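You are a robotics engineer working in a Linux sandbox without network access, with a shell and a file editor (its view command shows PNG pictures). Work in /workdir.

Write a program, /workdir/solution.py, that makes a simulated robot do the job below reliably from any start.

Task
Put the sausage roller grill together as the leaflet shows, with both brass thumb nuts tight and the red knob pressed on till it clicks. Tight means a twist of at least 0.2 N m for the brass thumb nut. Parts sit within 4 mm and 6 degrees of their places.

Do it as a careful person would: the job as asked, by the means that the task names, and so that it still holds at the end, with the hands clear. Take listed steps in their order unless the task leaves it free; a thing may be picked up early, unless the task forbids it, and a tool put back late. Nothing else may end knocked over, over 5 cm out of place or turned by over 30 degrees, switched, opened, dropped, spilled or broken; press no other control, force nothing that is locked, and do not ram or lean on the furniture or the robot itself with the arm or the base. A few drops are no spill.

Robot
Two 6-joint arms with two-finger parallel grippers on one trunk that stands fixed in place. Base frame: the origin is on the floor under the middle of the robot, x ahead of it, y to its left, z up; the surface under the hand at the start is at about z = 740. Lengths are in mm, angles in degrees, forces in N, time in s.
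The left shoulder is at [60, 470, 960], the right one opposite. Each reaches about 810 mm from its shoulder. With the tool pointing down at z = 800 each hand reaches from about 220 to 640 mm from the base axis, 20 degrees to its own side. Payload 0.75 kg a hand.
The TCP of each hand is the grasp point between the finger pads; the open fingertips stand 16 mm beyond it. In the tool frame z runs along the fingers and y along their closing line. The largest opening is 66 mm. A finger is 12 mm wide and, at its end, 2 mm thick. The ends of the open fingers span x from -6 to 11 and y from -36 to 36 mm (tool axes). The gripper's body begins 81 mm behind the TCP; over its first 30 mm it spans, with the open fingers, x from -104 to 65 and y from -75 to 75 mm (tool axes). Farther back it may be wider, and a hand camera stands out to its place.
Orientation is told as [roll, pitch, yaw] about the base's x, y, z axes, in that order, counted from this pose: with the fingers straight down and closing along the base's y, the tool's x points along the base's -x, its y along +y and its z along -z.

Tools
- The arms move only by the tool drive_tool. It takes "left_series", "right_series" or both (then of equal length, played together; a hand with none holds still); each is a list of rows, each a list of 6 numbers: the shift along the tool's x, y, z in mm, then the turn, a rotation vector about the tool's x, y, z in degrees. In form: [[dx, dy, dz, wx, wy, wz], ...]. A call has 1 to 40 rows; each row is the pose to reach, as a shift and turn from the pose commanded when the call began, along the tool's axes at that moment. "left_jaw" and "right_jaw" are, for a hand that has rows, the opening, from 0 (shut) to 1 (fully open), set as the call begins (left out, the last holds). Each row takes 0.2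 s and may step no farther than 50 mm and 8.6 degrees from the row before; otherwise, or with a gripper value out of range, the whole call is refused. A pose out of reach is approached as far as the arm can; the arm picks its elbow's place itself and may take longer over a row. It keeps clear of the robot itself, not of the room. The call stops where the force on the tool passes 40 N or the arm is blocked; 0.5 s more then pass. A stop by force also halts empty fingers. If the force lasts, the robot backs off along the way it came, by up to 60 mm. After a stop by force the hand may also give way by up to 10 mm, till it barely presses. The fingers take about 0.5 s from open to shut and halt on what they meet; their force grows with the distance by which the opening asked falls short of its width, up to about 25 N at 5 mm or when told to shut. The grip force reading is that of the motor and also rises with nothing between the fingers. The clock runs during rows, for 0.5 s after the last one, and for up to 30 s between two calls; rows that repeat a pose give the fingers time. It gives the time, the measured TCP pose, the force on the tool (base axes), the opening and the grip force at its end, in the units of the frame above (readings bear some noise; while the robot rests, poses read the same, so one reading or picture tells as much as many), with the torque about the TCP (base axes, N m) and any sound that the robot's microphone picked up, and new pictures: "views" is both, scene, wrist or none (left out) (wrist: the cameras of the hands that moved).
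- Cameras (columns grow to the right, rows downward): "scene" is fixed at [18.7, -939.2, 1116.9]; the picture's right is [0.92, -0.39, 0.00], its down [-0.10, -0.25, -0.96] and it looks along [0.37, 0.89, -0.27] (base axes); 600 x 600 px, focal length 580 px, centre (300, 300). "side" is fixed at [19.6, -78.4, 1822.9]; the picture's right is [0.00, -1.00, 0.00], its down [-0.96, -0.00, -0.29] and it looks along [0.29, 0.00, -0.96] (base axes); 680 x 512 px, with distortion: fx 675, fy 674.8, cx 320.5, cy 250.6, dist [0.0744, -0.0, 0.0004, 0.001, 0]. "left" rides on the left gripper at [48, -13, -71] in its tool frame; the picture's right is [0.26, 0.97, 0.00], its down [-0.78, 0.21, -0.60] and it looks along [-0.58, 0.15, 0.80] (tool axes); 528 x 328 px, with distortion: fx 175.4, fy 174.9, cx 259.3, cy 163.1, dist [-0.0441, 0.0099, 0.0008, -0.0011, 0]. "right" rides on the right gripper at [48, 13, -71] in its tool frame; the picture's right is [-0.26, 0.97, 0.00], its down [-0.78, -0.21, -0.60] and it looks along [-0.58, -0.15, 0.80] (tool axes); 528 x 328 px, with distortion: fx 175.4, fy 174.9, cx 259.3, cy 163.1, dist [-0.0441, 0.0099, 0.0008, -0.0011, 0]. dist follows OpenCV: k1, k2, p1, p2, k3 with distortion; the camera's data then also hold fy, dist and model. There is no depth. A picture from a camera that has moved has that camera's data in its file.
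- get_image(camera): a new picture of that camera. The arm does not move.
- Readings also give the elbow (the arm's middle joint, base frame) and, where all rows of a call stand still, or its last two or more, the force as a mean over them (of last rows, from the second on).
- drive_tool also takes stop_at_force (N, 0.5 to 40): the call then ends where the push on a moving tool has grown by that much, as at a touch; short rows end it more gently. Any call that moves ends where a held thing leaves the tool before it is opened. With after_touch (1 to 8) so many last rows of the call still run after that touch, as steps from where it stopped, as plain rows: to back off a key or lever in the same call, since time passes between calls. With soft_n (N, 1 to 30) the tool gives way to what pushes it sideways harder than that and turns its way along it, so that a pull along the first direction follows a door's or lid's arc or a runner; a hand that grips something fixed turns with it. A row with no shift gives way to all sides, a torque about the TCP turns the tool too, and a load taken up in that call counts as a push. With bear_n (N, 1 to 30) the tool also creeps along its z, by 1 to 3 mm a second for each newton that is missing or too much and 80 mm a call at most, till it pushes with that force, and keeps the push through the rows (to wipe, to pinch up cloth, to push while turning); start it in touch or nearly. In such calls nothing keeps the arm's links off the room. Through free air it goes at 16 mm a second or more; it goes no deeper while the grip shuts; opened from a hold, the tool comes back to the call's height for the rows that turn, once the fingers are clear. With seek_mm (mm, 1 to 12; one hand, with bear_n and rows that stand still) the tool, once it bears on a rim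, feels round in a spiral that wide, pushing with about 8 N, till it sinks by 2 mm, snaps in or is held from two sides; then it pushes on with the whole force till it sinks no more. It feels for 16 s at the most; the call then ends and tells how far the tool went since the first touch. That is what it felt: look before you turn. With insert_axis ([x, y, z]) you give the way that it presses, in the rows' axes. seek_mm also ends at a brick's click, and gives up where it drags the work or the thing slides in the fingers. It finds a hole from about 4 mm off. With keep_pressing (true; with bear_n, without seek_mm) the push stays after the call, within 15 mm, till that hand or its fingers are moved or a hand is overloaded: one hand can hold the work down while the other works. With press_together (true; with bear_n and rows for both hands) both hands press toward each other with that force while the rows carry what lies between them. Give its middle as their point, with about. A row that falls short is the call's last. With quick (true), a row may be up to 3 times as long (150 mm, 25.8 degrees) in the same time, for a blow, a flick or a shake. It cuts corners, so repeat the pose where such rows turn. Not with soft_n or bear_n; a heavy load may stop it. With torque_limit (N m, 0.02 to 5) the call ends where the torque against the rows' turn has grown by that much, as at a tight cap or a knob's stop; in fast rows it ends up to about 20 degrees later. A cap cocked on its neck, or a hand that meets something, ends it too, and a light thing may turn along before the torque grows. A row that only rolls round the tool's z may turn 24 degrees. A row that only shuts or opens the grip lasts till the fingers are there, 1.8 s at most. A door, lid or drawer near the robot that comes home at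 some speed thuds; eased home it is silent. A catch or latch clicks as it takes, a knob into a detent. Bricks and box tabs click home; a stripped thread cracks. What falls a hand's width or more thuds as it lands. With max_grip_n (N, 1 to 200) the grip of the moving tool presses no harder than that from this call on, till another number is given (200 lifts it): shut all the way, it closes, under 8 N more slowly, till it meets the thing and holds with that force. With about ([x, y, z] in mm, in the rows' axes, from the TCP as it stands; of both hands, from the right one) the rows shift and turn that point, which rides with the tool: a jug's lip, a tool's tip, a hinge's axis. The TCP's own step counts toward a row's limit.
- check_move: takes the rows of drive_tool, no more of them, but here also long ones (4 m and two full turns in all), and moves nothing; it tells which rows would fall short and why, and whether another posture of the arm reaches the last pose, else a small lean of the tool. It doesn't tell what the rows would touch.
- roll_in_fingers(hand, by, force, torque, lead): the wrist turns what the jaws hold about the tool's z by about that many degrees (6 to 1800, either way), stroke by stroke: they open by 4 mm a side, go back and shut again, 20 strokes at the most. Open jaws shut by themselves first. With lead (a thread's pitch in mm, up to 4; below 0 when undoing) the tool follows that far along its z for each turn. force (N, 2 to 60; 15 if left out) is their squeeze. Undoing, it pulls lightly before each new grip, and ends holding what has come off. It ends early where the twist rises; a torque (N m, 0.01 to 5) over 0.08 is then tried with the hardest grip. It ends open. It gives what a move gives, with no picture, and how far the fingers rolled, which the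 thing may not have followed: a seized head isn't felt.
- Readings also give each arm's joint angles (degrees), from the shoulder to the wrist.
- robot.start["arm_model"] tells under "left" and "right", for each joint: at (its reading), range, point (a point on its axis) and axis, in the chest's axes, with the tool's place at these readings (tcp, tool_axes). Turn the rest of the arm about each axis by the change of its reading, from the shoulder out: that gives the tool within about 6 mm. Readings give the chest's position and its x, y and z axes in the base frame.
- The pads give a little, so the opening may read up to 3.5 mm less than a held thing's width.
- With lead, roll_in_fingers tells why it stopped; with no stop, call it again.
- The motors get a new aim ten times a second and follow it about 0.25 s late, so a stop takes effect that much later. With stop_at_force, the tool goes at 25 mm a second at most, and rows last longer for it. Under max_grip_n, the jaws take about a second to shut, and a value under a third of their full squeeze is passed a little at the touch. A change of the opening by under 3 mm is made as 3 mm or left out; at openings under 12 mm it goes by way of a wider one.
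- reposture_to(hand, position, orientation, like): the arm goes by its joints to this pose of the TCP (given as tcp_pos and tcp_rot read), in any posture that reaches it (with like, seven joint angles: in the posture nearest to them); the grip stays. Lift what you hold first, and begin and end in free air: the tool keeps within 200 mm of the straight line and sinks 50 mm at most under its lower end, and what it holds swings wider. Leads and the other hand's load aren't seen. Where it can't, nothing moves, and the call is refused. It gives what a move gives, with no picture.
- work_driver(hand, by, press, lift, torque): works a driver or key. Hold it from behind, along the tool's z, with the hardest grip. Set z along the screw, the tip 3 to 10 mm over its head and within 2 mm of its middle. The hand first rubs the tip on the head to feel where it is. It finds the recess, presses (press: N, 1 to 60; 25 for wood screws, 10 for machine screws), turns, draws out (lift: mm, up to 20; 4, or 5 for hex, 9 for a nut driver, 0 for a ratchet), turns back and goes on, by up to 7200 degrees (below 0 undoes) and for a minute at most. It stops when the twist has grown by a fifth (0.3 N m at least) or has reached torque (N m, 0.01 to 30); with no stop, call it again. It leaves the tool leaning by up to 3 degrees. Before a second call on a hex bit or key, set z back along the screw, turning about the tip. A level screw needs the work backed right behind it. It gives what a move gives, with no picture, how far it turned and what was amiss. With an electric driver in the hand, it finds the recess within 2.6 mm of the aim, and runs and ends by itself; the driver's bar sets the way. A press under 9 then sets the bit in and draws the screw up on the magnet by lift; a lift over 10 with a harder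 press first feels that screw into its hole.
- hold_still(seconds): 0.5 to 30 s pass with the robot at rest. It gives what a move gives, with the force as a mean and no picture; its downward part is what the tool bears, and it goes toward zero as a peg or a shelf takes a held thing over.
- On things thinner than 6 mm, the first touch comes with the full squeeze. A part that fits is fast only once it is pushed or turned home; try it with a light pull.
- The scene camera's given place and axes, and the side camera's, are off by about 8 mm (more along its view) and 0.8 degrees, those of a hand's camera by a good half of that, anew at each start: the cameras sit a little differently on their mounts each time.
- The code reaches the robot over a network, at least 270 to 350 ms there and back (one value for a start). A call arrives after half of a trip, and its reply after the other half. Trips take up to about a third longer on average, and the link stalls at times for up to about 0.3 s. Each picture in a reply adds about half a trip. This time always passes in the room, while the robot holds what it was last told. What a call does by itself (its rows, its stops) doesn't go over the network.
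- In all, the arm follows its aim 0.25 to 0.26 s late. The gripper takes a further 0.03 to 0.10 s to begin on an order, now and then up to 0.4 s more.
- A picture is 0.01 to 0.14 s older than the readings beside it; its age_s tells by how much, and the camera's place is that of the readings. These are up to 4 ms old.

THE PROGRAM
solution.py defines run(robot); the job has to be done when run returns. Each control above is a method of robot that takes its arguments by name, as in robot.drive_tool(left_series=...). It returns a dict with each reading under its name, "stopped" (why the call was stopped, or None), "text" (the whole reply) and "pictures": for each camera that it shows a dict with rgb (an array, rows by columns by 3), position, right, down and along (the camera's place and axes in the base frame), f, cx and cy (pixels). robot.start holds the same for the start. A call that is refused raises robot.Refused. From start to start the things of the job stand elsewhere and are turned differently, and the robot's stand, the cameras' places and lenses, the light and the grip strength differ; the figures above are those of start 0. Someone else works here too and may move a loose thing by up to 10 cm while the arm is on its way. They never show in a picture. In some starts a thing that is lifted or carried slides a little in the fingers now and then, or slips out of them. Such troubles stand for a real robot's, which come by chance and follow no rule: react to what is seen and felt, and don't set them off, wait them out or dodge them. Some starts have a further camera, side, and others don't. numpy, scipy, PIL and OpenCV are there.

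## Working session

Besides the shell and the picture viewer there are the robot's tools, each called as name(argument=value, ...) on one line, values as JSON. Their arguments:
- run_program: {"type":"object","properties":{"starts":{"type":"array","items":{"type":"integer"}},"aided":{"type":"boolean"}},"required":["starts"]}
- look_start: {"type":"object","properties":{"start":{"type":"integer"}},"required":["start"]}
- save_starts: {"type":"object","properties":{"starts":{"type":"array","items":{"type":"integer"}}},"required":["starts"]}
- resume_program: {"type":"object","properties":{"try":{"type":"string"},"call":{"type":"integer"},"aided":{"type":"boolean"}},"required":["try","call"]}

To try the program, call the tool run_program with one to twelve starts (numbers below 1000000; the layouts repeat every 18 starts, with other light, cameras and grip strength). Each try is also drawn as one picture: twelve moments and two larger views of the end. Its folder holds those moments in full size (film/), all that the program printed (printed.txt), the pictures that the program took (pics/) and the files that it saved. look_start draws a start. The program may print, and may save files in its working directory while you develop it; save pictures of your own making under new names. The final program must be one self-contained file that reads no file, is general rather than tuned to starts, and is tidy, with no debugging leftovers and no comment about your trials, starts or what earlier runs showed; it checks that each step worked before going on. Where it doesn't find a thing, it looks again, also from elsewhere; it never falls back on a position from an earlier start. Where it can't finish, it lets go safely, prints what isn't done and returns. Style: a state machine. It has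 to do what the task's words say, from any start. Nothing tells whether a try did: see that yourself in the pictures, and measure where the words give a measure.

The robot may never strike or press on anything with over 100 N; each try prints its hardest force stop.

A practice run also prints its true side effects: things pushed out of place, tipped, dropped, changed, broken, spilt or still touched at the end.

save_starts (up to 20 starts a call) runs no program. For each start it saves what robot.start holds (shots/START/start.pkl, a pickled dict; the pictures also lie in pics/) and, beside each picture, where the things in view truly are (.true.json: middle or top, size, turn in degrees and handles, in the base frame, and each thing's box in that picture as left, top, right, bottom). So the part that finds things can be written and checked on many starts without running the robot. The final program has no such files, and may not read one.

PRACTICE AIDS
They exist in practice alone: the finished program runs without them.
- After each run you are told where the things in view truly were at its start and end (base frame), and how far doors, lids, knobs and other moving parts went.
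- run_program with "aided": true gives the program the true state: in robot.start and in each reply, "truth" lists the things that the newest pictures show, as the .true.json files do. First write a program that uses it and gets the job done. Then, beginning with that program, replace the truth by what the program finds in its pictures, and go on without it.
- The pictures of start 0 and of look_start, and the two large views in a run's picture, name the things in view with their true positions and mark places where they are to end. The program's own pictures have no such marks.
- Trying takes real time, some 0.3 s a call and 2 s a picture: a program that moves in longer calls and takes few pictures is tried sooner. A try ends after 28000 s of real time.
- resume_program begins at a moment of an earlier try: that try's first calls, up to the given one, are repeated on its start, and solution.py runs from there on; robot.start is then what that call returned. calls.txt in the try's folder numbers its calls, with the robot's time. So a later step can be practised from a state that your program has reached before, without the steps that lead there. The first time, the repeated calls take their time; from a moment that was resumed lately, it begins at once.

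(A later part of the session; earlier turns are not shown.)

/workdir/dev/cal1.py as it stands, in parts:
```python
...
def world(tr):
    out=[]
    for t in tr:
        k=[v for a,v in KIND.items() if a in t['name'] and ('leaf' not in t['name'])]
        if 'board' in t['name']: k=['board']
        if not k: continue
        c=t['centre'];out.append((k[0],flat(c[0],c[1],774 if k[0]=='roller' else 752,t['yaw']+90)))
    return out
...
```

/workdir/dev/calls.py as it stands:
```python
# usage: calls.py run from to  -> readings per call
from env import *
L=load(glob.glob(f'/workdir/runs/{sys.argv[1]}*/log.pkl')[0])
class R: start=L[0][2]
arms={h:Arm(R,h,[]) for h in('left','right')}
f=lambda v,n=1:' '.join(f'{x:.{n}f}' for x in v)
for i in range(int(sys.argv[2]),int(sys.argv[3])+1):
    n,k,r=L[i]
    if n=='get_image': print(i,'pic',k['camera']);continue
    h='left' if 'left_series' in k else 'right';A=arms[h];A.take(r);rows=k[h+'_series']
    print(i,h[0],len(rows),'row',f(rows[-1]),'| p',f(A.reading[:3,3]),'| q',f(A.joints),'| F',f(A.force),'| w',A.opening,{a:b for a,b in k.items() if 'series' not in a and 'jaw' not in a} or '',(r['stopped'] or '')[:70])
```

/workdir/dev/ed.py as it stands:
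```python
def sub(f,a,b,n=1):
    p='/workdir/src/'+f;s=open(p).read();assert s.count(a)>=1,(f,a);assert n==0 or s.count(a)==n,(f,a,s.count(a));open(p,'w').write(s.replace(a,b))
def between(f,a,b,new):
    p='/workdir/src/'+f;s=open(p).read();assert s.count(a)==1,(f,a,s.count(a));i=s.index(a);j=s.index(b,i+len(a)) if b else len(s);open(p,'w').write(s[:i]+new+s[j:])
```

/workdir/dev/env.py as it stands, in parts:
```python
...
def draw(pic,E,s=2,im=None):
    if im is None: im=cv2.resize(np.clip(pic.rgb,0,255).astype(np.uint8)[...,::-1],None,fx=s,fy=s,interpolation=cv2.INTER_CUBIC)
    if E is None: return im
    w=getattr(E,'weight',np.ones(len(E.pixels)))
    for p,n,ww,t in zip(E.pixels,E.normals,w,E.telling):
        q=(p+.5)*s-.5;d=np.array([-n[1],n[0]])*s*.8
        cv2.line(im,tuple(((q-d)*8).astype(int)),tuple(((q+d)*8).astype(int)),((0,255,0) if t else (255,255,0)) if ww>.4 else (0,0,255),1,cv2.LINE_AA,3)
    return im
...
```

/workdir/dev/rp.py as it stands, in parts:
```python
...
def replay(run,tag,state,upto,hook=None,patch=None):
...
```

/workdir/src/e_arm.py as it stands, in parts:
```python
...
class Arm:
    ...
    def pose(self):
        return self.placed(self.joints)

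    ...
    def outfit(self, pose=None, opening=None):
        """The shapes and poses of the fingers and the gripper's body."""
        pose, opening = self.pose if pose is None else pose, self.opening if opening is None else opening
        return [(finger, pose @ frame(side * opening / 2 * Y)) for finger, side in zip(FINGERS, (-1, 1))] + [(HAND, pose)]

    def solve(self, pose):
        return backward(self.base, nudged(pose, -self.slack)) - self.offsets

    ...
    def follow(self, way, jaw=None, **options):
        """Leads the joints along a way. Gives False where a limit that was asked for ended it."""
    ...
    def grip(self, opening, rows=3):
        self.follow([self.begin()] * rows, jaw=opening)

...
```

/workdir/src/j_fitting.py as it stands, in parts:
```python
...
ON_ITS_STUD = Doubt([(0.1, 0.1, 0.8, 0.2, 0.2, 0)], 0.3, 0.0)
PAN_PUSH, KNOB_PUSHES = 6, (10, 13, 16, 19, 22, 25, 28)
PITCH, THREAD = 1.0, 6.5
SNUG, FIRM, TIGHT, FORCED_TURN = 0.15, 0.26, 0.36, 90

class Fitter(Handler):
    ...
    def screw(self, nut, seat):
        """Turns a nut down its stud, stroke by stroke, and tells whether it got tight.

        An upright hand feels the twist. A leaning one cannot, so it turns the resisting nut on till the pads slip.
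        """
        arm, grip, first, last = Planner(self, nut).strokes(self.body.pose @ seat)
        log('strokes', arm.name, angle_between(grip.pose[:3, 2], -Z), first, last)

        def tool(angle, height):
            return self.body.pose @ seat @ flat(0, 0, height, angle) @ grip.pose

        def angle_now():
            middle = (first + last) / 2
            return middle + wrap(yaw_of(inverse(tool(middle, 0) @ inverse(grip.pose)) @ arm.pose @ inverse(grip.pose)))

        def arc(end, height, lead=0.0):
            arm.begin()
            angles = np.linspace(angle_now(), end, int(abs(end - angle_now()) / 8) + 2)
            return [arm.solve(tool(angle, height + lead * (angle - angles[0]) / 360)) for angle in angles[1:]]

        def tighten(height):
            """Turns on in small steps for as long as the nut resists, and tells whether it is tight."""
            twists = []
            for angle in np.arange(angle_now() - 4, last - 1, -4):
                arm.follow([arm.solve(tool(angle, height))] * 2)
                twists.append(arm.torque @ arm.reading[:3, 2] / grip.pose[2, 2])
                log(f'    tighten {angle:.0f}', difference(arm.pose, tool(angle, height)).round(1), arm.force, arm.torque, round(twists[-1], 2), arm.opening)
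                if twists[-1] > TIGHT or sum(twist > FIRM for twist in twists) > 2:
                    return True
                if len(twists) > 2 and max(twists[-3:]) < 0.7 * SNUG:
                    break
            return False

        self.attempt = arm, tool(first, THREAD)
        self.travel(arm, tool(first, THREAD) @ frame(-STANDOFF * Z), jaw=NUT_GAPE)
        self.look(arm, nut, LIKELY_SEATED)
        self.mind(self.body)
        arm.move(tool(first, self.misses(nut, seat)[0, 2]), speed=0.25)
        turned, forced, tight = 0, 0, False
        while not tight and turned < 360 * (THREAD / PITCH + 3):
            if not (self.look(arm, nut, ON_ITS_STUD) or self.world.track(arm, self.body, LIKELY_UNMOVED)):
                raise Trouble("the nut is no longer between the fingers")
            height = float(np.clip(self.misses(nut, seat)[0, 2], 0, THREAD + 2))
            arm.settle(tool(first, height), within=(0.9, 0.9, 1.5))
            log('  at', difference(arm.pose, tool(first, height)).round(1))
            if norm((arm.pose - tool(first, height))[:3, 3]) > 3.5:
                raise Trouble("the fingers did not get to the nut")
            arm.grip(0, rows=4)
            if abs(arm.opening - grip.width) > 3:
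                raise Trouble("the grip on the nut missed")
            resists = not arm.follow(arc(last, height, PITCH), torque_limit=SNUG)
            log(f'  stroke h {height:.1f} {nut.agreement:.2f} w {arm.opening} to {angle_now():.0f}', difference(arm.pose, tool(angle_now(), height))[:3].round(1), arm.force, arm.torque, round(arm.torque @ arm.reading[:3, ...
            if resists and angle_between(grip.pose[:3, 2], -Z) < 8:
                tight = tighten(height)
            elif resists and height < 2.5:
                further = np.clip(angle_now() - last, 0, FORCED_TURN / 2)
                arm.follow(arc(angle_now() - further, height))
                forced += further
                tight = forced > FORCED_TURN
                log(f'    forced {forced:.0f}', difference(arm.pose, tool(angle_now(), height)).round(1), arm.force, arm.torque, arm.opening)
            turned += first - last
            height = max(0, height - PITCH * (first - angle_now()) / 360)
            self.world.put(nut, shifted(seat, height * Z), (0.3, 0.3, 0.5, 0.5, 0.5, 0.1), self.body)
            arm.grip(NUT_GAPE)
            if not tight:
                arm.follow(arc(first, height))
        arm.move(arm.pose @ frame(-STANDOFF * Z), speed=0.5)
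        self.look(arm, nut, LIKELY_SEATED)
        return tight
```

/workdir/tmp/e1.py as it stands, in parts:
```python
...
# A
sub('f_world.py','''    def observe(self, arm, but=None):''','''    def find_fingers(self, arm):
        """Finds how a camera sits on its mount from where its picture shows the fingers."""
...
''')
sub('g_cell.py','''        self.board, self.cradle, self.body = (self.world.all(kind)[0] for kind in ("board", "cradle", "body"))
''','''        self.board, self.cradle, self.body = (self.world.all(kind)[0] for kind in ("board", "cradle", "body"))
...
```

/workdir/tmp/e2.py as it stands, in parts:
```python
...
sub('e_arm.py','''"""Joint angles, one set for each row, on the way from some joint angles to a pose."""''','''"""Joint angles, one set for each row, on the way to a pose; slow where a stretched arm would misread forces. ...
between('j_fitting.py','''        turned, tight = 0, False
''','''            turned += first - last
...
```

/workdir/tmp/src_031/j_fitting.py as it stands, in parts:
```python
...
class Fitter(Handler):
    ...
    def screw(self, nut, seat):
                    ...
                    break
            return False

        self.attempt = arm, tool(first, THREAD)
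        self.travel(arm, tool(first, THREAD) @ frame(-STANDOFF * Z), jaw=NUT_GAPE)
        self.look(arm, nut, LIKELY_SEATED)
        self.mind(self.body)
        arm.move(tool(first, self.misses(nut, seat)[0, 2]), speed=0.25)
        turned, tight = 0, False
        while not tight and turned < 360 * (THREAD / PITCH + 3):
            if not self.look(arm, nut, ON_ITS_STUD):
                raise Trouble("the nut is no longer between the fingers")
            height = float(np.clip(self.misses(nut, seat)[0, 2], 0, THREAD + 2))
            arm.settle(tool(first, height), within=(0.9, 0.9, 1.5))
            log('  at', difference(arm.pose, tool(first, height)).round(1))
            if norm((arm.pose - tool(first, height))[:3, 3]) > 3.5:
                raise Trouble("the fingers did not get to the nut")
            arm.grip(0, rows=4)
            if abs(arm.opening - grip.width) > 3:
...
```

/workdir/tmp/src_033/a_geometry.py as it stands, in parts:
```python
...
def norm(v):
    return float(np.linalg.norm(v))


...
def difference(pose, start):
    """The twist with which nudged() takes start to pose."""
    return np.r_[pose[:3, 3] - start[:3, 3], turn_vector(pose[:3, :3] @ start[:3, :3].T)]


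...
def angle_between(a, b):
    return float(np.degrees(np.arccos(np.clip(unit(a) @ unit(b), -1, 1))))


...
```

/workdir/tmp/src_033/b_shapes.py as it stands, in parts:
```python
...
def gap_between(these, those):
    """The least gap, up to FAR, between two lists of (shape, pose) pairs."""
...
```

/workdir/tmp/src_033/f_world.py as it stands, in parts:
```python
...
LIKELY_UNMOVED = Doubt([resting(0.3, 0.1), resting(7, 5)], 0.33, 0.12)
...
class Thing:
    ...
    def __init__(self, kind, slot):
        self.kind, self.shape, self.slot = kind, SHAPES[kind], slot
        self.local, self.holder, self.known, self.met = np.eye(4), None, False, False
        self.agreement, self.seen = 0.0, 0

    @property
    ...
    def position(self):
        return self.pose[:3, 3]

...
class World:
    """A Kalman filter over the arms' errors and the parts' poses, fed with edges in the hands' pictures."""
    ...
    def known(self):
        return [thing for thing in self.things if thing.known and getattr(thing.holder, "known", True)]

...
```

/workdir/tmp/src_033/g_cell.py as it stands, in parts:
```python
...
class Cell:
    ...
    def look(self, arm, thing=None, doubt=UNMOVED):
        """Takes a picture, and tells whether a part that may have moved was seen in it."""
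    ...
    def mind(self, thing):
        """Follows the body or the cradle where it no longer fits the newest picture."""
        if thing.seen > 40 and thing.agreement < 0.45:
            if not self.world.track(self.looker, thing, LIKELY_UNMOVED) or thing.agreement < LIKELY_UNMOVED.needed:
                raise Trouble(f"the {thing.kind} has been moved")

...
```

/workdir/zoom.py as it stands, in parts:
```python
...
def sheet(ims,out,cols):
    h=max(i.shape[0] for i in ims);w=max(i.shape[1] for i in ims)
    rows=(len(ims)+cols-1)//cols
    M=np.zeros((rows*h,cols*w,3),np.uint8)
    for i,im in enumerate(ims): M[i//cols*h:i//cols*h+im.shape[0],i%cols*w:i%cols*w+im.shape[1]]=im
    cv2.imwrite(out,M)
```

```bash
cd /workdir; for r in 033_start21 033_start63 033_start50 031_start36 026_start34; do echo "--- $r"; grep -E "strokes|stroke h [012]|tighten|forced|stopped" runs/$r/log.txt | awk '/tighten/{printf " %s:%s",$2,$(NF-1);next}/stopped/{printf "\n STOP";next}/strokes/{printf "\n%s",$0;next}/forced/{printf " F%s",$2;next}{printf " [h%s]",$3}' | cut -c1-300; echo; done; grep -n "TROUBLE" -B12 runs/033_start63/log.txt | cut -c1-150 | head -70
```

```text
--- 033_start21

strokes right 0.0 216.0 -114.0 [h1.9] [h1.0]
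 STOP [h0.0] -8:0.3 -12:0.35 -16:0.32
strokes left 0.0 108.0 -216.0 [h2.4] [h1.7] [h0.8]
 STOP [h0.0] -129:0.24 -133:0.29 -137:0.39

--- 033_start63

strokes right 0.0 216.0 -114.0 [h2.4] [h1.6]
 STOP [h0.6] 6:0.18 2:0.26 -2:0.29 -6:0.34 -10:0.32
strokes left 0.0 120.0 -210.0 [h2.1] [h1.1]
 STOP [h0.2] -149:0.14 -153:0.11 -157:0.3 -161:0.32 -165:0.34

--- 033_start50

 STOP
 STOP
strokes right 14.999999999999996 -15.0 -123.0 [h2.8] [h2.5] [h2.4] [h1.9] [h1.4] [h0.9] [h0.8] [h0.6] [h0.4] [h0.0] [h0.0] [h0.0]
 STOP [h0.0] F45
 STOP [h0.0] F90
 STOP [h0.0] F135
strokes right 0.0 108.0 -222.0 [h2.2] [h0.9]
 STOP [h0.0] -117:0.28 -121:0.36 -125:0.31

--- 031_start36

strokes left 0.0 216.0 -114.0
strokes left 0.0 216.0 -114.0 [h2.3] [h1.6] [h0.7]
 STOP [h0.0] 19:0.33 15:0.35 11:0.37
strokes right 50.0 -168.0 -258.0 [h2.5] [h2.3] [h2.4] [h1.9] [h2.1] [h1.2] [h1.2] [h0.8] [h0.6] [h0.4] [h0.0] [h0.0] [h0.0] [h0.0]
 STOP [h0.0] -195:0.12 -199:0.11 -203:0.01 -207:-0.06 -211:0.09
 STOP [h0.0] -255:0.05 -259:0.06 [h0.0] [h0.0]
 STOP [h0.0] -193:0.02 -197:0.04 -201:0.01 [h0.0]
 STOP [h0.0] -217:0.09 -221:-0.03 -225:0.07 [h0.0]
 STOP [h0.0] -191:0.1 -195:0.1 -199:-0.04 [h0.0]
 STOP [h0.0] -191:0.25 -195:0.13 -199:0.05 -203:0.03 -207:-0.1
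 STOP [h0.0] -249:0.31 -253:0.24 -257:0.27
 STOP [h0.0] -192:0.08 -196:0.16 -200:0.05 -204:-0.04 -208:0.01 [h0.0] [h0.0]
 STOP [h0.0] -174:0.12 -178:0.13 -182:0.08 -186:0.2 -190:0.09 -194:0.27 -198:0.2 -202:0.05 -206:0.03 -210:-0.06
 STOP [h0.0] -230:0.03 -234:0.14 -238:0.11 -242:0.09 -246:0.1 -250:0.37

--- 026_start34

strokes right 0.0 204.0 -126.0 [h2.5] [h1.7] [h0.8]
 STOP [h0.0] 4:0.34 0:0.34 -4:0.34
strokes right 9.999999999999975 -252.0 -360.0
strokes right 9.999999999999975 -252.0 -360.0
strokes right 9.999999999999975 -252.0 -360.0 [h2.9] [h2.8] [h2.5]
strokes right 9.999999999999975 -252.0 -360.0 [h2.1] [h2.0] [h1.6] [h1.4] [h1.1] [h1.1] [h0.4] [h0.0]
 STOP [h0.1] -266:0.26 -270:0.29 -274:0.12 -278:0.13 -282:0.25 -286:0.3

110-  checked [0.5 0.  0.1]
111-== choose roller 2 184.7 call 100
112-checkpoint roller2 call 100
113-== fetch roller 2 184.7 call 100
114-plan [('l', 20, [0.0, -6.0, 9.0]), ('l', 36, [0.0, -6.0, 9.0])]
115-      ODD body 0.30/30
116-      track roller 0 0.61/120 24.9 [ 0.5 -0.4 -0.1 -0.  -0.  -0. ]
117-      track roller 1 0.63/120 27.2 [ 0.4 -0.8 -0.1 -0.  -0.  -0.1]
118-      ODD body 0.20/34
119-      ODD roller 0.09/43
120-      track roller 0 0.58/144 25.3 [-0.1 -0.3 -0.1 -0.1 -0.  -0.1]
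121-      settle [ 6.  -1.7  8.5 -0.8 -0.7 -1.2] [-0.7  2.  14.7] blocked
122:TROUBLE in fetch: the fingers did not get to the roller
--
264-      track roller 1 0.73/104 33.8 [-1.   0.5  0.1  0.   0.   0.3]
265-      track roller 0 0.76/119 42.8 [-0.1  0.1  0.1  0.   0.   0. ]
266-      settle [-0.  -0.1  0.7 -0.1 -0.  -0. ] [-11.6   3.6   2.8] 
267-  gripped roller 24.2 [ 0.1 -0.1  0.7 -0.1 -0.  -0. ]
268-      track roller 0 0.59/76 14.3 [ 0.1  0.1 -0.  -0.   0.2 -0.2]
269-      track roller 1 0.45/94 3.9 [ 1.3  0.2  2.6  0.  -2.4 -0. ]
270-== fit roller 5 390.6 call 216
271-      ODD body 0.30/80
272-      track roller 0 0.54/58 7.4 [-0.1  0.1 -0.6  0.   0.8 -0. ]
273-      track roller 1 0.55/58 8.3 [ 0.5  0.1 -0.9 -0.   0.8 -0. ]
274-      track body 0 0.29/80 11.2 [-0. -0.  0. -0. -0.  0.]
275-      track body 1 0.25/90 9.1 [ 0.5 -1.5  0.1  0.   0.   0.8]
276:TROUBLE in fit: the body has been moved
--
315-      track roller 1 0.73/33 11.0 [ 0.3 -0.  -0.1 -0.6  0.  -0. ]
316-  released True [[0.2, -0.1, -0.0], [0.3, -0.1, -0.0]]
317-checkpoint roller5in call 254
318-== fasten roller 5 469.1 call 254
319-== check roller 5 469.1 call 254
320-  checked [ 0.3 -0.1 -0. ]
321-== choose bar 1 469.1 call 254
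322-checkpoint bar1 call 254
323-== fetch bar 1 469.1 call 254
324-plan [('r', 20, [27.0, 0.0, 17.0]), ('r', 20, [27.0, 0.0, 17.0])]
325-      track bar 0 0.00/164 None [0. 0. 0. 0. 0. 0.]
326-      track bar 1 0.00/164 None [0. 0. 0. 0. 0. 0.]
327:TROUBLE in fetch: the bar has been moved
```

```bash
cd /workdir; for r in runs/02[46]* runs/03[134]*; do [ -f $r/log.txt ] && echo "$(basename $r): $(grep -h 'ODD body' $r/log.txt | awk '{split($3,a,"/"); if(a[2]>40) printf "%s ",$3}')"; done | cut -c1-260; cd dev; export OMP_NUM_THREADS=1; cat rp.py | head -30; python rp.py 033_start63 roller2 fetch 2 1.3 102 104; cp ../tmp/a.png ../tmp/b.png;  python rp.py 033_start63 roller5 fetch 1 2 218
```

```text
024_start18: 0.29/104 0.02/66 0.18/53 0.27/41 0.18/79 0.07/54 0.12/64 
024_start29: 0.22/54 0.21/50 0.33/66 0.18/56 0.20/41 0.14/54 0.12/171 
024_start45: 0.33/98 0.14/89 
024_start46: 0.28/42 0.20/82 
026_start20: 0.33/120 0.30/77 0.32/107 0.24/117 0.24/62 0.23/45 0.33/116 0.32/97 0.29/90 
026_start21: 0.24/162 0.25/62 0.26/48 0.32/108 
026_start25: 0.31/56 
026_start34: 0.22/42 0.32/90 
026_start36: 
026_start47: 0.24/104 0.28/142 0.18/114 0.23/111 0.24/51 0.19/48 0.30/92 0.25/96 0.09/88 0.29/97 0.27/110 
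026_start63: 0.13/99 0.22/120 0.22/124 0.18/123 0.26/126 0.22/118 0.20/124 0.28/134 0.29/112 0.21/108 0.25/105 0.31/118 0.27/107 0.26/86 0.25/89 0.27/84 0.28/88 0.30/46 
026_start64: 0.31/51 0.15/46 0.20/60 0.21/56 0.30/84 0.23/55 0.19/56 0.12/47 0.27/42 0.28/56 0.29/99 0.31/90 
031_start21: 0.32/120 0.32/102 
031_start36: 0.29/110 0.01/56 0.19/71 0.32/61 0.32/58 0.26/110 0.04/68 0.11/46 0.13/59 
031_start49: 0.32/96 
031_start50: 0.32/70 0.28/67 0.29/56 0.28/52 
031_start52: 0.32/113 0.30/83 
031_start53: 
031_start63: 
031_start64: 0.27/45 0.27/94 0.26/65 0.25/50 0.31/90 0.20/59 0.30/86 0.31/85 0.25/56 0.21/58 0.31/116 0.33/102 0.07/65 0.28/62 0.17/61 0.31/122 0.28/96 0.31/110 
033_start20: 0.10/56 0.25/92 
033_start21: 0.15/65 
033_start34: 0.24/109 0.18/106 0.24/111 0.22/110 0.23/111 0.21/106 0.17/101 0.19/100 0.33/118 0.17/98 0.27/119 0.20/108 0.18/101 0.24/99 0.19/96 0.19/95 0.26/106 
033_start50: 0.29/70 0.27/67 0.29/55 0.28/46 0.32/50 0.30/44 0.24/44 0.07/68 
033_start63: 0.30/80 0.29/71 
033_start64: 0.32/51 0.26/46 0.29/65 0.32/52 0.30/93 0.21/54 0.33/98 0.30/93 0.32/89 0.24/62 0.19/62 0.30/102 0.13/62 0.31/117 0.31/106 0.10/154 
034_start18: 
034_start21: 
034_start34: 
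034_start50: 0.24/43 
034_start63: 
034_start64: 0.21/44 0.29/126 
# usage: rp.py run checkpoint state cols scale call...   replays with the present code, drawing the model on some pictures
from env import *
import env
def replay(run,tag,state,upto,hook=None,patch=None):
    R=Replay(run,upto);A=resume(R,run,tag);R.i=R.n
    class N:
        def __get__(s,o,t): return o.i
        def __set__(s,o,v): pass
    Replay.n=N()
    env.save=lambda *a:None
    ol=Cell.look
    def look(s,arm,*a,**k):
        r=ol(s,arm,*a,**k)
        if hook: hook(s,arm,R.i)
        return r
    Cell.look=look;A.take_stock=getattr(A,state)
    if patch: patch(A)
    try: A.run()
    except Done as e: print('end',e)
    Cell.look=ol;del Replay.n
    return A
def overlay(C,arm,s):
    W=C.world;E,_=W.edges(arm,W.known());E.search(arm.picture,4);E.weight=E.weigh(np.zeros(len(E.points)),1.)[0]
    return draw(arm.picture,E,s)
if __name__=='__main__':
    run,tag,state,cols,s,*calls=sys.argv[1:];calls=sorted(map(int,calls));ims=[];s=float(s);last=calls[-1]+12
    env.log=lambda *a:None
    def hook(C,arm,i):
        if calls and i>=calls[0]:
            calls.pop(0);im=overlay(C,arm,s);cv2.putText(im,str(i),(4,im.shape[0]-6),0,.6,(0,255,255),2);ims.append(im)
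Trouble in fetch: the fingers did not get to the roller
end 117 get_image
Trouble in fit: the body has been moved
end 231 get_image
```

View /workdir/tmp/b.png

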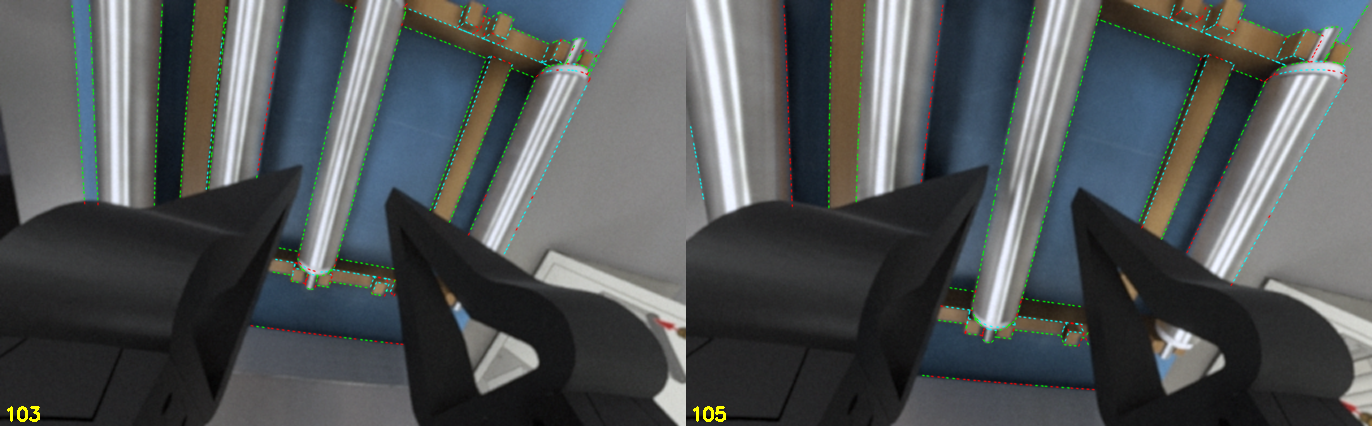

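View /workdir/tmp/a.png

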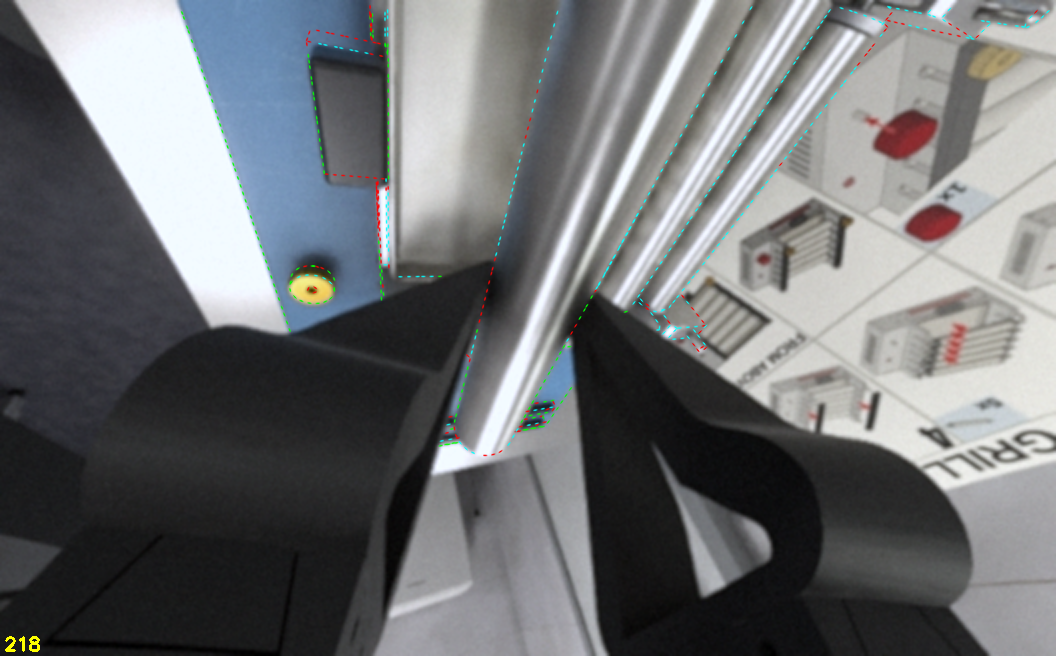

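```bash
cd /workdir/dev; export OMP_NUM_THREADS=1; python calls.py 033_start63 100 110 | cut -c1-200; sed -n 122,150p ../runs/033_start63/log.txt | cut -c1-130; cat > t40.py <<'E'
from rp import *
env.log=lambda *a:None
def hook(C,arm,i):
    if i==105:
        t=C.thing;st=None
        print('pose',arm.pose[:3,3],'roller',t.position)
        g=[g for g in GRIPS['roller'] if abs(angle_between((t.pose@g.pose)[:3,2],-Z)-20)<1.5 and abs(g.pose[1,3]+6)<1.5]
        for gg in g:
            for o in C.world.known():
                if o is not t:
                    gap=gap_between(arm.outfit(t.pose@gg.pose),[(o.shape,o.pose)])
                    if gap<15: print(gg.pose[:3,3],o.kind,o.position,gap)
replay('033_start63','roller2','fetch',107,hook)
E
python t40.py
```

```text
100 pic left
101 l 36 row -171.6 41.5 -103.1 -61.1 49.4 161.6 | p 511.4 239.9 909.5 | q -34.2 52.1 -42.2 18.4 90.4 55.8 | F 1.6 -1.3 2.7 | w 39.0  
102 l 3 row -29.6 -1.6 77.2 -0.1 0.1 0.4 | p 511.5 239.9 828.5 | q -34.2 57.4 -36.0 18.7 79.5 52.1 | F 1.8 -0.8 2.1 | w 39.0  
103 pic left
104 l 3 row -1.2 -0.5 35.5 0.2 0.5 0.7 | p 514.7 251.4 796.2 | q -33.0 59.9 -33.9 19.5 75.3 52.8 | F 0.8 0.0 5.7 | w 39.0  
105 pic left
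106 l 3 row -1.1 -2.4 15.0 0.1 -0.1 -0.3 | p 518.8 254.1 790.4 | q -32.5 59.9 -33.0 19.6 73.0 53.5 | F -0.7 2.0 14.7 | w 39.0  
107 l 3 row 0.0 0.0 0.0 0.0 0.0 0.0 | p 518.9 254.7 790.0 | q -32.4 60.0 -33.0 19.6 73.0 53.6 | F 1.7 -1.6 1.5 | w 47.2  
108 l 3 row 2.3 5.6 -62.7 -1.6 -1.1 -0.3 | p 509.6 240.3 819.2 | q -34.3 58.4 -35.9 18.8 79.3 52.8 | F 0.2 -0.7 -5.2 | w 47.2  
109 r 3 row 0.0 0.0 0.0 0.0 0.0 0.0 | p 321.8 -429.4 1045.0 | q 11.4 -6.9 10.6 -3.5 85.8 -1.5 | F 2.5 -0.1 0.8 | w 54.6  
110 r 3 row -4.4 -1.6 -43.6 -0.0 0.4 0.3 | p 323.3 -426.6 1086.5 | q 12.1 -6.4 2.2 -3.7 93.9 -0.8 | F -5.3 -1.4 -4.1 | w 54.6  
TROUBLE in fetch: the fingers did not get to the roller
checkpoint trouble106 call 106
== recover roller 2 201.0 call 106
      track body 0 0.68/205 66.4 [ 0.2 -0.1  0.1  0.  -0.  -0. ]
      track body 1 0.68/204 65.9 [ 0.2 -0.1  0.1  0.  -0.   0. ]
      track cradle 0 0.73/317 148.8 [ 0.2 -0.3  0.  -0.  -0.   0.1]
      track cradle 1 0.72/317 147.6 [ 0.3 -0.3  0.  -0.  -0.   0.1]
      track roller 0 0.64/72 17.5 [ 0.1 -0.1  0.   0.   0.   0.1]
      track roller 1 0.65/72 17.8 [ 0.1 -0.2  0.   0.  -0.   0.2]
== fetch roller 2 221.2 call 117
plan [('l', 20, [0.0, 1.0, 11.0]), ('l', 36, [0.0, 1.0, 11.0])]
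      track roller 0 0.55/100 14.4 [-0.4 -0.3 -0.1 -0.1 -0.   0.2]
      track roller 1 0.58/100 17.5 [-0.4 -1.4 -0.1 -0.1 -0.   0.2]
      ODD roller 0.26/52
      ODD roller 0.09/52
      track roller 0 0.53/100 13.0 [ 0.   0.1 -0.1 -0.  -0.  -0.1]
      settle [-4.1  0.4 -2.7  0.1  0.7 -0.1] [-8.   2.5  3. ] 
      settle [-2.9  0.3 -2.5  0.2  0.4  0.3] [ 0.7  0.2 -4.9] 
      settle [ 0.1 -0.1 -1.   0.  -0.2 -0.2] [ 0.9 -0.2 -4.7] 
  gripped roller 24.2 [ 0.1 -0.1 -1.   0.  -0.2 -0.2]
      track roller 0 0.67/93 24.6 [0.4 0.  0.5 0.2 0.2 0.5]
      track roller 1 0.67/94 24.8 [ 1.9  0.  -0.   0.2  0.1  0.5]
== fit roller 2 238.5 call 127
      track roller 0 0.33/36 -4.5 [ 0.8 -0.   1.3  0.   0.7  0.1]
      track roller 1 0.70/31 5.3 [ 3.2 -0.1  8.8 -0.  -4.9 -0.1]
  aside 1 0.70/21
  aside -1 0.52/14
      settle [-1.3  3.4  0.9  0.2 -0.2 -0.2] [-9.8 10.4 -0.9] 
      settle [ 0.7 -2.1  0.6 -0.5 -0.4 -0. ] [-2.2  2.1 -0.5] 
pose [513.89 257.93 796.69] roller [512.01 268.85 773.69]
[ 0.   -6.37  8.72] body [522.51  -6.86 752.15] 5.001653169315574
Trouble in fetch: the fingers did not get to the roller
end 108 drive_tool
```

```bash
cd /workdir/dev; export OMP_NUM_THREADS=1; python - <<'E'
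from ed import *
sub('j_fitting.py','(10, 13, 16, 19, 22, 25, 28)','(16, 22, 28)')
sub('j_fitting.py','SNUG, FIRM, TIGHT, FORCED_TURN = 0.15, 0.26, 0.36, 90','SNUG, FIRM, TIGHT, ENOUGH_SIGNS = 0.15, 0.26, 0.36, 3')
sub('g_cell.py',' or thing.agreement < LIKELY_UNMOVED.needed:',' or thing.agreement < 0.24:')
sub('f_world.py','        self.agreement, self.seen = 0.0, 0\n','        self.agreement, self.seen, self.signs_of_tightness = 0.0, 0, 0\n')
between('j_fitting.py','        def tighten(height):','        self.attempt = arm, tool(first, THREAD)','''        def tighten(height):
            """Turns on in small steps, and counts the twists that are well over what is asked."""
            signs = 0
            for angle in np.arange(angle_now() - 4, max(last, angle_now() - 40) - 1, -4):
                arm.follow([arm.solve(tool(angle, height))] * 2)
                twist = arm.torque @ arm.reading[:3, 2] / grip.pose[2, 2]
                log(f'    tighten {angle:.0f}', difference(arm.pose, tool(angle, height)).round(1), arm.force, arm.torque, round(twist, 2), arm.opening)
                signs += ENOUGH_SIGNS if twist > TIGHT else twist > FIRM
                if signs >= ENOUGH_SIGNS:
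                    break
            return signs

        def stroke(height):
            """Turns the gripped nut, and gives the number of signs that it is tight."""
            end = max(last, first - 44) if nut.signs_of_tightness else last
            resists = not arm.follow(arc(end, height, PITCH), torque_limit=SNUG)
            slipped = norm((arm.pose - tool(angle_now(), height))[:2, 3]) > 4
            log(f'  stroke h {height:.1f} {nut.agreement:.2f} w {arm.opening} to {angle_now():.0f}', difference(arm.pose, tool(angle_now(), height))[:3].round(1), arm.force, arm.torque, resists, slipped)
            if height > 2.5 or not (resists or slipped):
                return 0
            if resists and angle_between(grip.pose[:3, 2], -Z) < 8:
                return tighten(height)
            if not slipped:
                arm.follow(arc(max(last, angle_now() - 24), height))
                log(f'    forced {angle_now():.0f}', difference(arm.pose, tool(angle_now(), height)).round(1), arm.force, arm.torque, arm.opening)
            return 1

''')
between('j_fitting.py','        turned, forced, tight = 0, 0, False','            if not (self.look(arm, nut, ON','''        turned, tight = 0, False
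        while not tight and turned < 360 * (THREAD / PITCH + 3):
''')
between('j_fitting.py','            resists = not arm.follow(arc(last, height, PITCH), torque_limit=SNUG)','            height = max(0, height - PITCH','''            nut.signs_of_tightness += stroke(height)
            turned, tight = turned + max(first - angle_now(), 90), nut.signs_of_tightness >= ENOUGH_SIGNS
''')
sub('j_fitting.py','''        An upright hand feels the twist. A leaning one cannot, so it turns the resisting nut on till the pads slip.
''','''        An upright hand measures the twist. A leaning one cannot, so it turns the resisting nut on till the pads slip,
        which takes a greater twist than is asked.
''')
E
sed -n '/def screw/,$p' ../src/j_fitting.py
```

```text
    def screw(self, nut, seat):
        """Turns a nut down its stud, stroke by stroke, and tells whether it got tight.

        An upright hand measures the twist. A leaning one cannot, so it turns the resisting nut on till the pads slip,
        which takes a greater twist than is asked.
        """
        arm, grip, first, last = Planner(self, nut).strokes(self.body.pose @ seat)
        log('strokes', arm.name, angle_between(grip.pose[:3, 2], -Z), first, last)

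        def tool(angle, height):
            return self.body.pose @ seat @ flat(0, 0, height, angle) @ grip.pose

        def angle_now():
            middle = (first + last) / 2
            return middle + wrap(yaw_of(inverse(tool(middle, 0) @ inverse(grip.pose)) @ arm.pose @ inverse(grip.pose)))

        def arc(end, height, lead=0.0):
            arm.begin()
            angles = np.linspace(angle_now(), end, int(abs(end - angle_now()) / 8) + 2)
            return [arm.solve(tool(angle, height + lead * (angle - angles[0]) / 360)) for angle in angles[1:]]

        def tighten(height):
            """Turns on in small steps, and counts the twists that are well over what is asked."""
            signs = 0
            for angle in np.arange(angle_now() - 4, max(last, angle_now() - 40) - 1, -4):
                arm.follow([arm.solve(tool(angle, height))] * 2)
                twist = arm.torque @ arm.reading[:3, 2] / grip.pose[2, 2]
                log(f'    tighten {angle:.0f}', difference(arm.pose, tool(angle, height)).round(1), arm.force, arm.torque, round(twist, 2), arm.opening)
                signs += ENOUGH_SIGNS if twist > TIGHT else twist > FIRM
                if signs >= ENOUGH_SIGNS:
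                    break
            return signs

        def stroke(height):
            """Turns the gripped nut, and gives the number of signs that it is tight."""
            end = max(last, first - 44) if nut.signs_of_tightness else last
            resists = not arm.follow(arc(end, height, PITCH), torque_limit=SNUG)
            slipped = norm((arm.pose - tool(angle_now(), height))[:2, 3]) > 4
            log(f'  stroke h {height:.1f} {nut.agreement:.2f} w {arm.opening} to {angle_now():.0f}', difference(arm.pose, tool(angle_now(), height))[:3].round(1), arm.force, arm.torque, resists, slipped)
            if height > 2.5 or not (resists or slipped):
                return 0
            if resists and angle_between(grip.pose[:3, 2], -Z) < 8:
                return tighten(height)
            if not slipped:
                arm.follow(arc(max(last, angle_now() - 24), height))
                log(f'    forced {angle_now():.0f}', difference(arm.pose, tool(angle_now(), height)).round(1), arm.force, arm.torque, arm.opening)
            return 1

        self.attempt = arm, tool(first, THREAD)
        self.travel(arm, tool(first, THREAD) @ frame(-STANDOFF * Z), jaw=NUT_GAPE)
        self.look(arm, nut, LIKELY_SEATED)
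        self.mind(self.body)
        arm.move(tool(first, self.misses(nut, seat)[0, 2]), speed=0.25)
        turned, tight = 0, False
        while not tight and turned < 360 * (THREAD / PITCH + 3):
            if not (self.look(arm, nut, ON_ITS_STUD) or self.world.track(arm, self.body, LIKELY_UNMOVED)):
                raise Trouble("the nut is no longer between the fingers")
            height = float(np.clip(self.misses(nut, seat)[0, 2], 0, THREAD + 2))
            arm.settle(tool(first, height), within=(0.9, 0.9, 1.5))
            log('  at', difference(arm.pose, tool(first, height)).round(1))
            if norm((arm.pose - tool(first, height))[:3, 3]) > 3.5:
                raise Trouble("the fingers did not get to the nut")
            arm.grip(0, rows=4)
            if abs(arm.opening - grip.width) > 3:
                raise Trouble("the grip on the nut missed")
            nut.signs_of_tightness += stroke(height)
            turned, tight = turned + max(first - angle_now(), 90), nut.signs_of_tightness >= ENOUGH_SIGNS
            height = max(0, height - PITCH * (first - angle_now()) / 360)
            self.world.put(nut, shifted(seat, height * Z), (0.3, 0.3, 0.5, 0.5, 0.5, 0.1), self.body)
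            arm.grip(NUT_GAPE)
            if not tight:
                arm.follow(arc(first, height))
        arm.move(arm.pose @ frame(-STANDOFF * Z), speed=0.5)
        self.look(arm, nut, LIKELY_SEATED)
        return tight
```

```bash
cd /workdir/dev; python - <<'E'
from ed import *
sub('j_fitting.py','turned + max(first - angle_now(), 90), ','turned + first - last, ')
E
ls ../runs/033_start50 | grep -v "^cp_" ; ls ../runs/033_start50/pics | tail -4; ls ../runs/033_start50/film; tail -3 ../runs/033_start50/calls.txt; grep -n "^== " ../runs/033_start50/log.txt | sed -n 5,16p; sed -n '/== fetch roller 1/,/Done/p' ../runs/033_start50/log.txt | grep -v "settle\|ODD" | head -70 | cut -c1-150
```

```text
calls.txt
film
film.png
log.pkl
log.txt
pics
printed.txt
solution.py
815_right.json
815_right.png
823_right.json
823_right.png
00_0s.png
01_44s.png
02_110s.png
03_163s.png
04_255s.png
05_364s.png
06_570s.png
07_788s.png
08_974s.png
09_1139s.png
10_1404s.png
11_1608s.png
762 1601.5 s get_image
763 1603.3 s drive_tool
764 1607.6 s drive_tool
67:== fasten the pan 164.0 call 73
68:== check the pan 164.0 call 73
70:== choose roller 1 164.0 call 73
72:== fetch roller 1 164.0 call 73
87:== recover roller 1 180.8 call 81
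95:== recover roller 1 324.1 call 154
100:== fetch roller 1 354.8 call 170
114:== fit roller 1 371.5 call 178
132:== fasten roller 1 395.2 call 190
133:== check roller 1 395.2 call 190
135:== choose roller 2 395.2 call 190
137:== fetch roller 2 395.2 call 190
== fetch roller 1 164.0 call 73
plan [('l', 10, [0.0, -1.0, 10.0]), ('l', 22, [0.0, -1.0, 10.0])]
      track roller 0 0.54/106 14.8 [-0.2  0.  -0.1 -0.1 -0.  -0.1]
      track roller 1 0.55/105 15.9 [-0.2  0.1 -0.1 -0.  -0.  -0.1]
      track roller 0 0.47/118 7.8 [-0.  -0.1 -0.  -0.  -0.  -0. ]
  gripped roller 24.0 [ 0.7 -0.2 -1.4 -0.4 -0.   0.1]
stopped: stopped in row 3 (left hand): the held thing left the tool; the commanded pose is now the measured one
TROUBLE in fetch: stopped in row 3 (left hand): the held thing left the tool; the commanded pose is now the measured one
checkpoint trouble81 call 81
== recover roller 1 180.8 call 81
      track body 0 0.64/134 56.7 [-0.4 -0.4  0.   0.  -0.   0. ]
      track body 1 0.65/133 57.1 [-0.5 -0.5  0.   0.  -0.   0.1]
    spotted roller [464. 157. 774.] 0.63/60
    spotted roller [464. 156. 774.] 0.62/74
    spotted roller [464. 157. 773.] 0.72/62
TROUBLE in recover: the roller was not found
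checkpoint trouble154 call 154
== recover roller 1 324.1 call 154
      track body 0 0.65/111 52.1 [-0.1 -0.2 -0.   0.   0.   0. ]
      track body 1 0.65/110 51.6 [-0.2 -0.3 -0.   0.   0.   0.1]
    spotted roller [465. 158. 774.] 0.64/60
    spotted roller [465. 158. 773.] 0.66/56
== fetch roller 1 354.8 call 170
plan [('l', 10, [0.0, -1.0, 10.0]), ('l', 22, [0.0, -1.0, 10.0])]
      track roller 0 0.54/108 14.4 [-1.  0. -0.  0. -0. -0.]
      track roller 1 0.54/108 15.2 [-1.   0.2 -0.1  0.  -0.  -0. ]
      track roller 0 0.54/114 15.3 [ 0.1  0.1  0.   0.   0.  -0. ]
  gripped roller 24.0 [-0.4 -0.3 -0.2 -0.1 -0.1 -0.1]
      track roller 0 0.69/102 28.6 [-0.   0.2 -0.6  0.   0.5  0.2]
      track roller 1 0.68/102 27.7 [ 0.8  0.1 -1.   0.   0.4  0.2]
== fit roller 1 371.5 call 178
      track roller 0 0.59/40 7.7 [ 0.1  0.   0.1 -0.   0.1 -0.1]
      track roller 1 0.49/39 1.7 [-2.7 -0.  -4.2 -0.1  4.9 -0.3]
      track roller 0 0.57/40 7.0 [ 0.1  0.  -0.  -0.   0.  -0.1]
      track roller 1 0.47/40 0.8 [-3.5 -0.  -4.6 -0.1  5.4 -0.3]
  steer [[-0.7, -0.1, -1.4], [-0.8, -0.1, -1.1]] 0.71/105
      track roller 0 0.58/40 7.1 [-0.2  0.  -0.2 -0.   0.4 -0. ]
      track roller 1 0.58/40 7.4 [-0.8  0.  -0.2 -0.   0.7 -0. ]
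  lowered [[3.0, 0.0, -8.8], [2.9, 0.0, -7.8]] [-4.2  6.9 -0.8]
  down [[-1.1, -0.9, 14.2], [-0.5, -0.9, 13.9]] [ 0.4 -0.4  1.2]
  down [[-0.7, -0.9, 0.2], [-1.2, -0.9, 0.3]] [ 1.  -0.4  5.6]
      track roller 0 0.75/28 8.5 [-0.7 -0.   0.1  0.   0.   0.1]
      track roller 1 0.77/28 7.4 [-1.1 -2.5 -7.8 -4.8  0.   0.6]
  released True [[-0.5, -0.0, 0.0], [-0.8, -0.0, 0.1]]
checkpoint roller1in call 190
== fasten roller 1 395.2 call 190
== check roller 1 395.2 call 190
  checked [-0.7 -0.   0.1]
== choose roller 2 395.2 call 190
checkpoint roller2 call 190
== fetch roller 2 395.2 call 190
plan [('l', 0, [-0.0, -23.0, 9.0]), ('l', 60, [-0.0, -23.0, 9.0]), ('r', 70, [-0.0, -13.0, 9.0]), ('r', 20, [-0.0, -13.0, 9.0])]
      track roller 0 0.74/107 35.8 [ 0.1 -0.  -0.  -0.  -0.   0.1]
      track roller 1 0.73/106 35.5 [ 0.1 -0.1 -0.  -0.   0.   0.1]
      track roller 0 0.75/122 43.0 [0.1 0.2 0.  0.  0.  0. ]
  gripped roller 24.0 [-0.   0.1 -0.8  0.   0.1 -0.1]
      track roller 0 0.68/115 32.0 [ 0.   0.1  0.3  0.   0.4 -0.1]
      track roller 1 0.71/114 34.7 [-0.   0.1  0.4 -0.   0.4 -0.1]
      track roller 0 0.61/64 12.9 [ 0.3 -0.   0.4  0.   0.   0.2]
      track roller 1 0.63/64 14.6 [-0.5 -0.   0.4  0.  -0.6  0.3]
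      track roller 0 0.66/36 9.3 [ 0.4  0.   0.1 -0.  -0.2 -0. ]
      track roller 1 0.67/36 9.5 [ 1.5  0.   0.2 -0.  -0.2 -0.1]
      track roller 0 0.60/41 8.3 [ 0.1 -0.   0.   0.  -0.1 -0. ]
  gripped roller 24.0 [ 0.  -0.3 -0.6 -0.   0.1  0.1]
      track roller 0 0.67/44 11.7 [-0.  -0.1  0.2  0.   0.  -0.3]
      track roller 1 0.71/42 12.4 [ 0.8 -0.1  3.4  0.  -2.8 -0.1]
== fit roller 2 447.1 call 215
      track roller 0 0.49/42 1.4 [-0.2  0.1  0.7 -0.  -0.3  0.4]
      track roller 1 0.51/43 3.3 [-1.1  0.1  1.8 -0.  -0.8  0.5]
      track roller 0 0.53/41 4.1 [-0.2  0.1  0.4  0.   0.1  0.3]
```

```bash
cd /workdir/dev; export OMP_NUM_THREADS=1; cat > t41.py <<'E'
from rp import *
env.log=lambda *a:None
om=World.match;oc=World.choose;ims=[]
def choose(s,arm,thing,guesses,needed):
    out=[]
    def match(s,arm,group,needed=0.3):
        m=om(s,arm,group,needed);out.append((thing.position.round().tolist(),round(thing.agreement,2),round(thing.seen),m and round(m,1)));return m
    World.match=match;r=oc(s,arm,thing,guesses,needed);World.match=om
    print(arm.robot.i,thing.kind,r,out)
    if len(ims)<4: ims.append(draw(arm.picture,s.last_edges,1.3))
    return r
World.choose=choose
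replay('033_start50','trouble81','recover',125)
sheet(ims,'/workdir/tmp/a.png',2)
E
python t41.py | cut -c1-220
```

```text
87 roller False [([463.0, 167.0, 773.0], np.float64(0.59), 54, np.float64(9.2)), ([464.0, 136.0, 774.0], np.float64(0.51), 56, None)]
90 roller False [([464.0, 164.0, 774.0], np.float64(0.53), 59, None), ([464.0, 136.0, 774.0], np.float64(0.51), 58, None)]
92 roller True [([464.0, 157.0, 774.0], np.float64(0.63), 60, np.float64(12.0)), ([464.0, 136.0, 774.0], np.float64(0.53), 60, None)]
94 roller False [([464.0, 168.0, 774.0], np.float64(0.49), 74, None), ([464.0, 140.0, 774.0], np.float64(0.5), 72, None)]
97 roller False [([464.0, 168.0, 773.0], np.float64(0.58), 64, np.float64(10.5)), ([464.0, 136.0, 774.0], np.float64(0.48), 66, None)]
99 roller True [([464.0, 156.0, 774.0], np.float64(0.62), 74, np.float64(14.4)), ([580.0, 172.0, 774.0], np.float64(0.53), 40, None), ([464.0, 136.0, 774.0], np.float64(0.48), 73, None)]
102 roller False [([464.0, 168.0, 774.0], np.float64(0.53), 70, None), ([464.0, 140.0, 774.0], np.float64(0.49), 74, None)]
105 roller False [([468.0, 140.0, 774.0], np.float64(0.51), 26, None), ([464.0, 168.0, 774.0], np.float64(0.48), 23, None), ([436.0, 152.0, 774.0], np.float64(0.23), 20, None)]
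108 roller False []
110 roller False [([465.0, 167.0, 773.0], np.float64(0.63), 59, np.float64(12.1)), ([464.0, 132.0, 774.0], np.float64(0.53), 55, None), ([468.0, 200.0, 774.0], np.float64(0.43), 56, None)]
112 roller False []
114 roller False [([581.0, 167.0, 773.0], np.float64(0.62), 28, np.float64(5.2))]
116 roller False []
118 roller False []
120 roller False []
122 roller False [([492.0, -204.0, 764.0], np.float64(0.15), 46, None)]
124 roller False [([464.0, 164.0, 774.0], np.float64(0.53), 87, None), ([464.0, 136.0, 774.0], np.float64(0.36), 87, None)]
end 126 get_image
```

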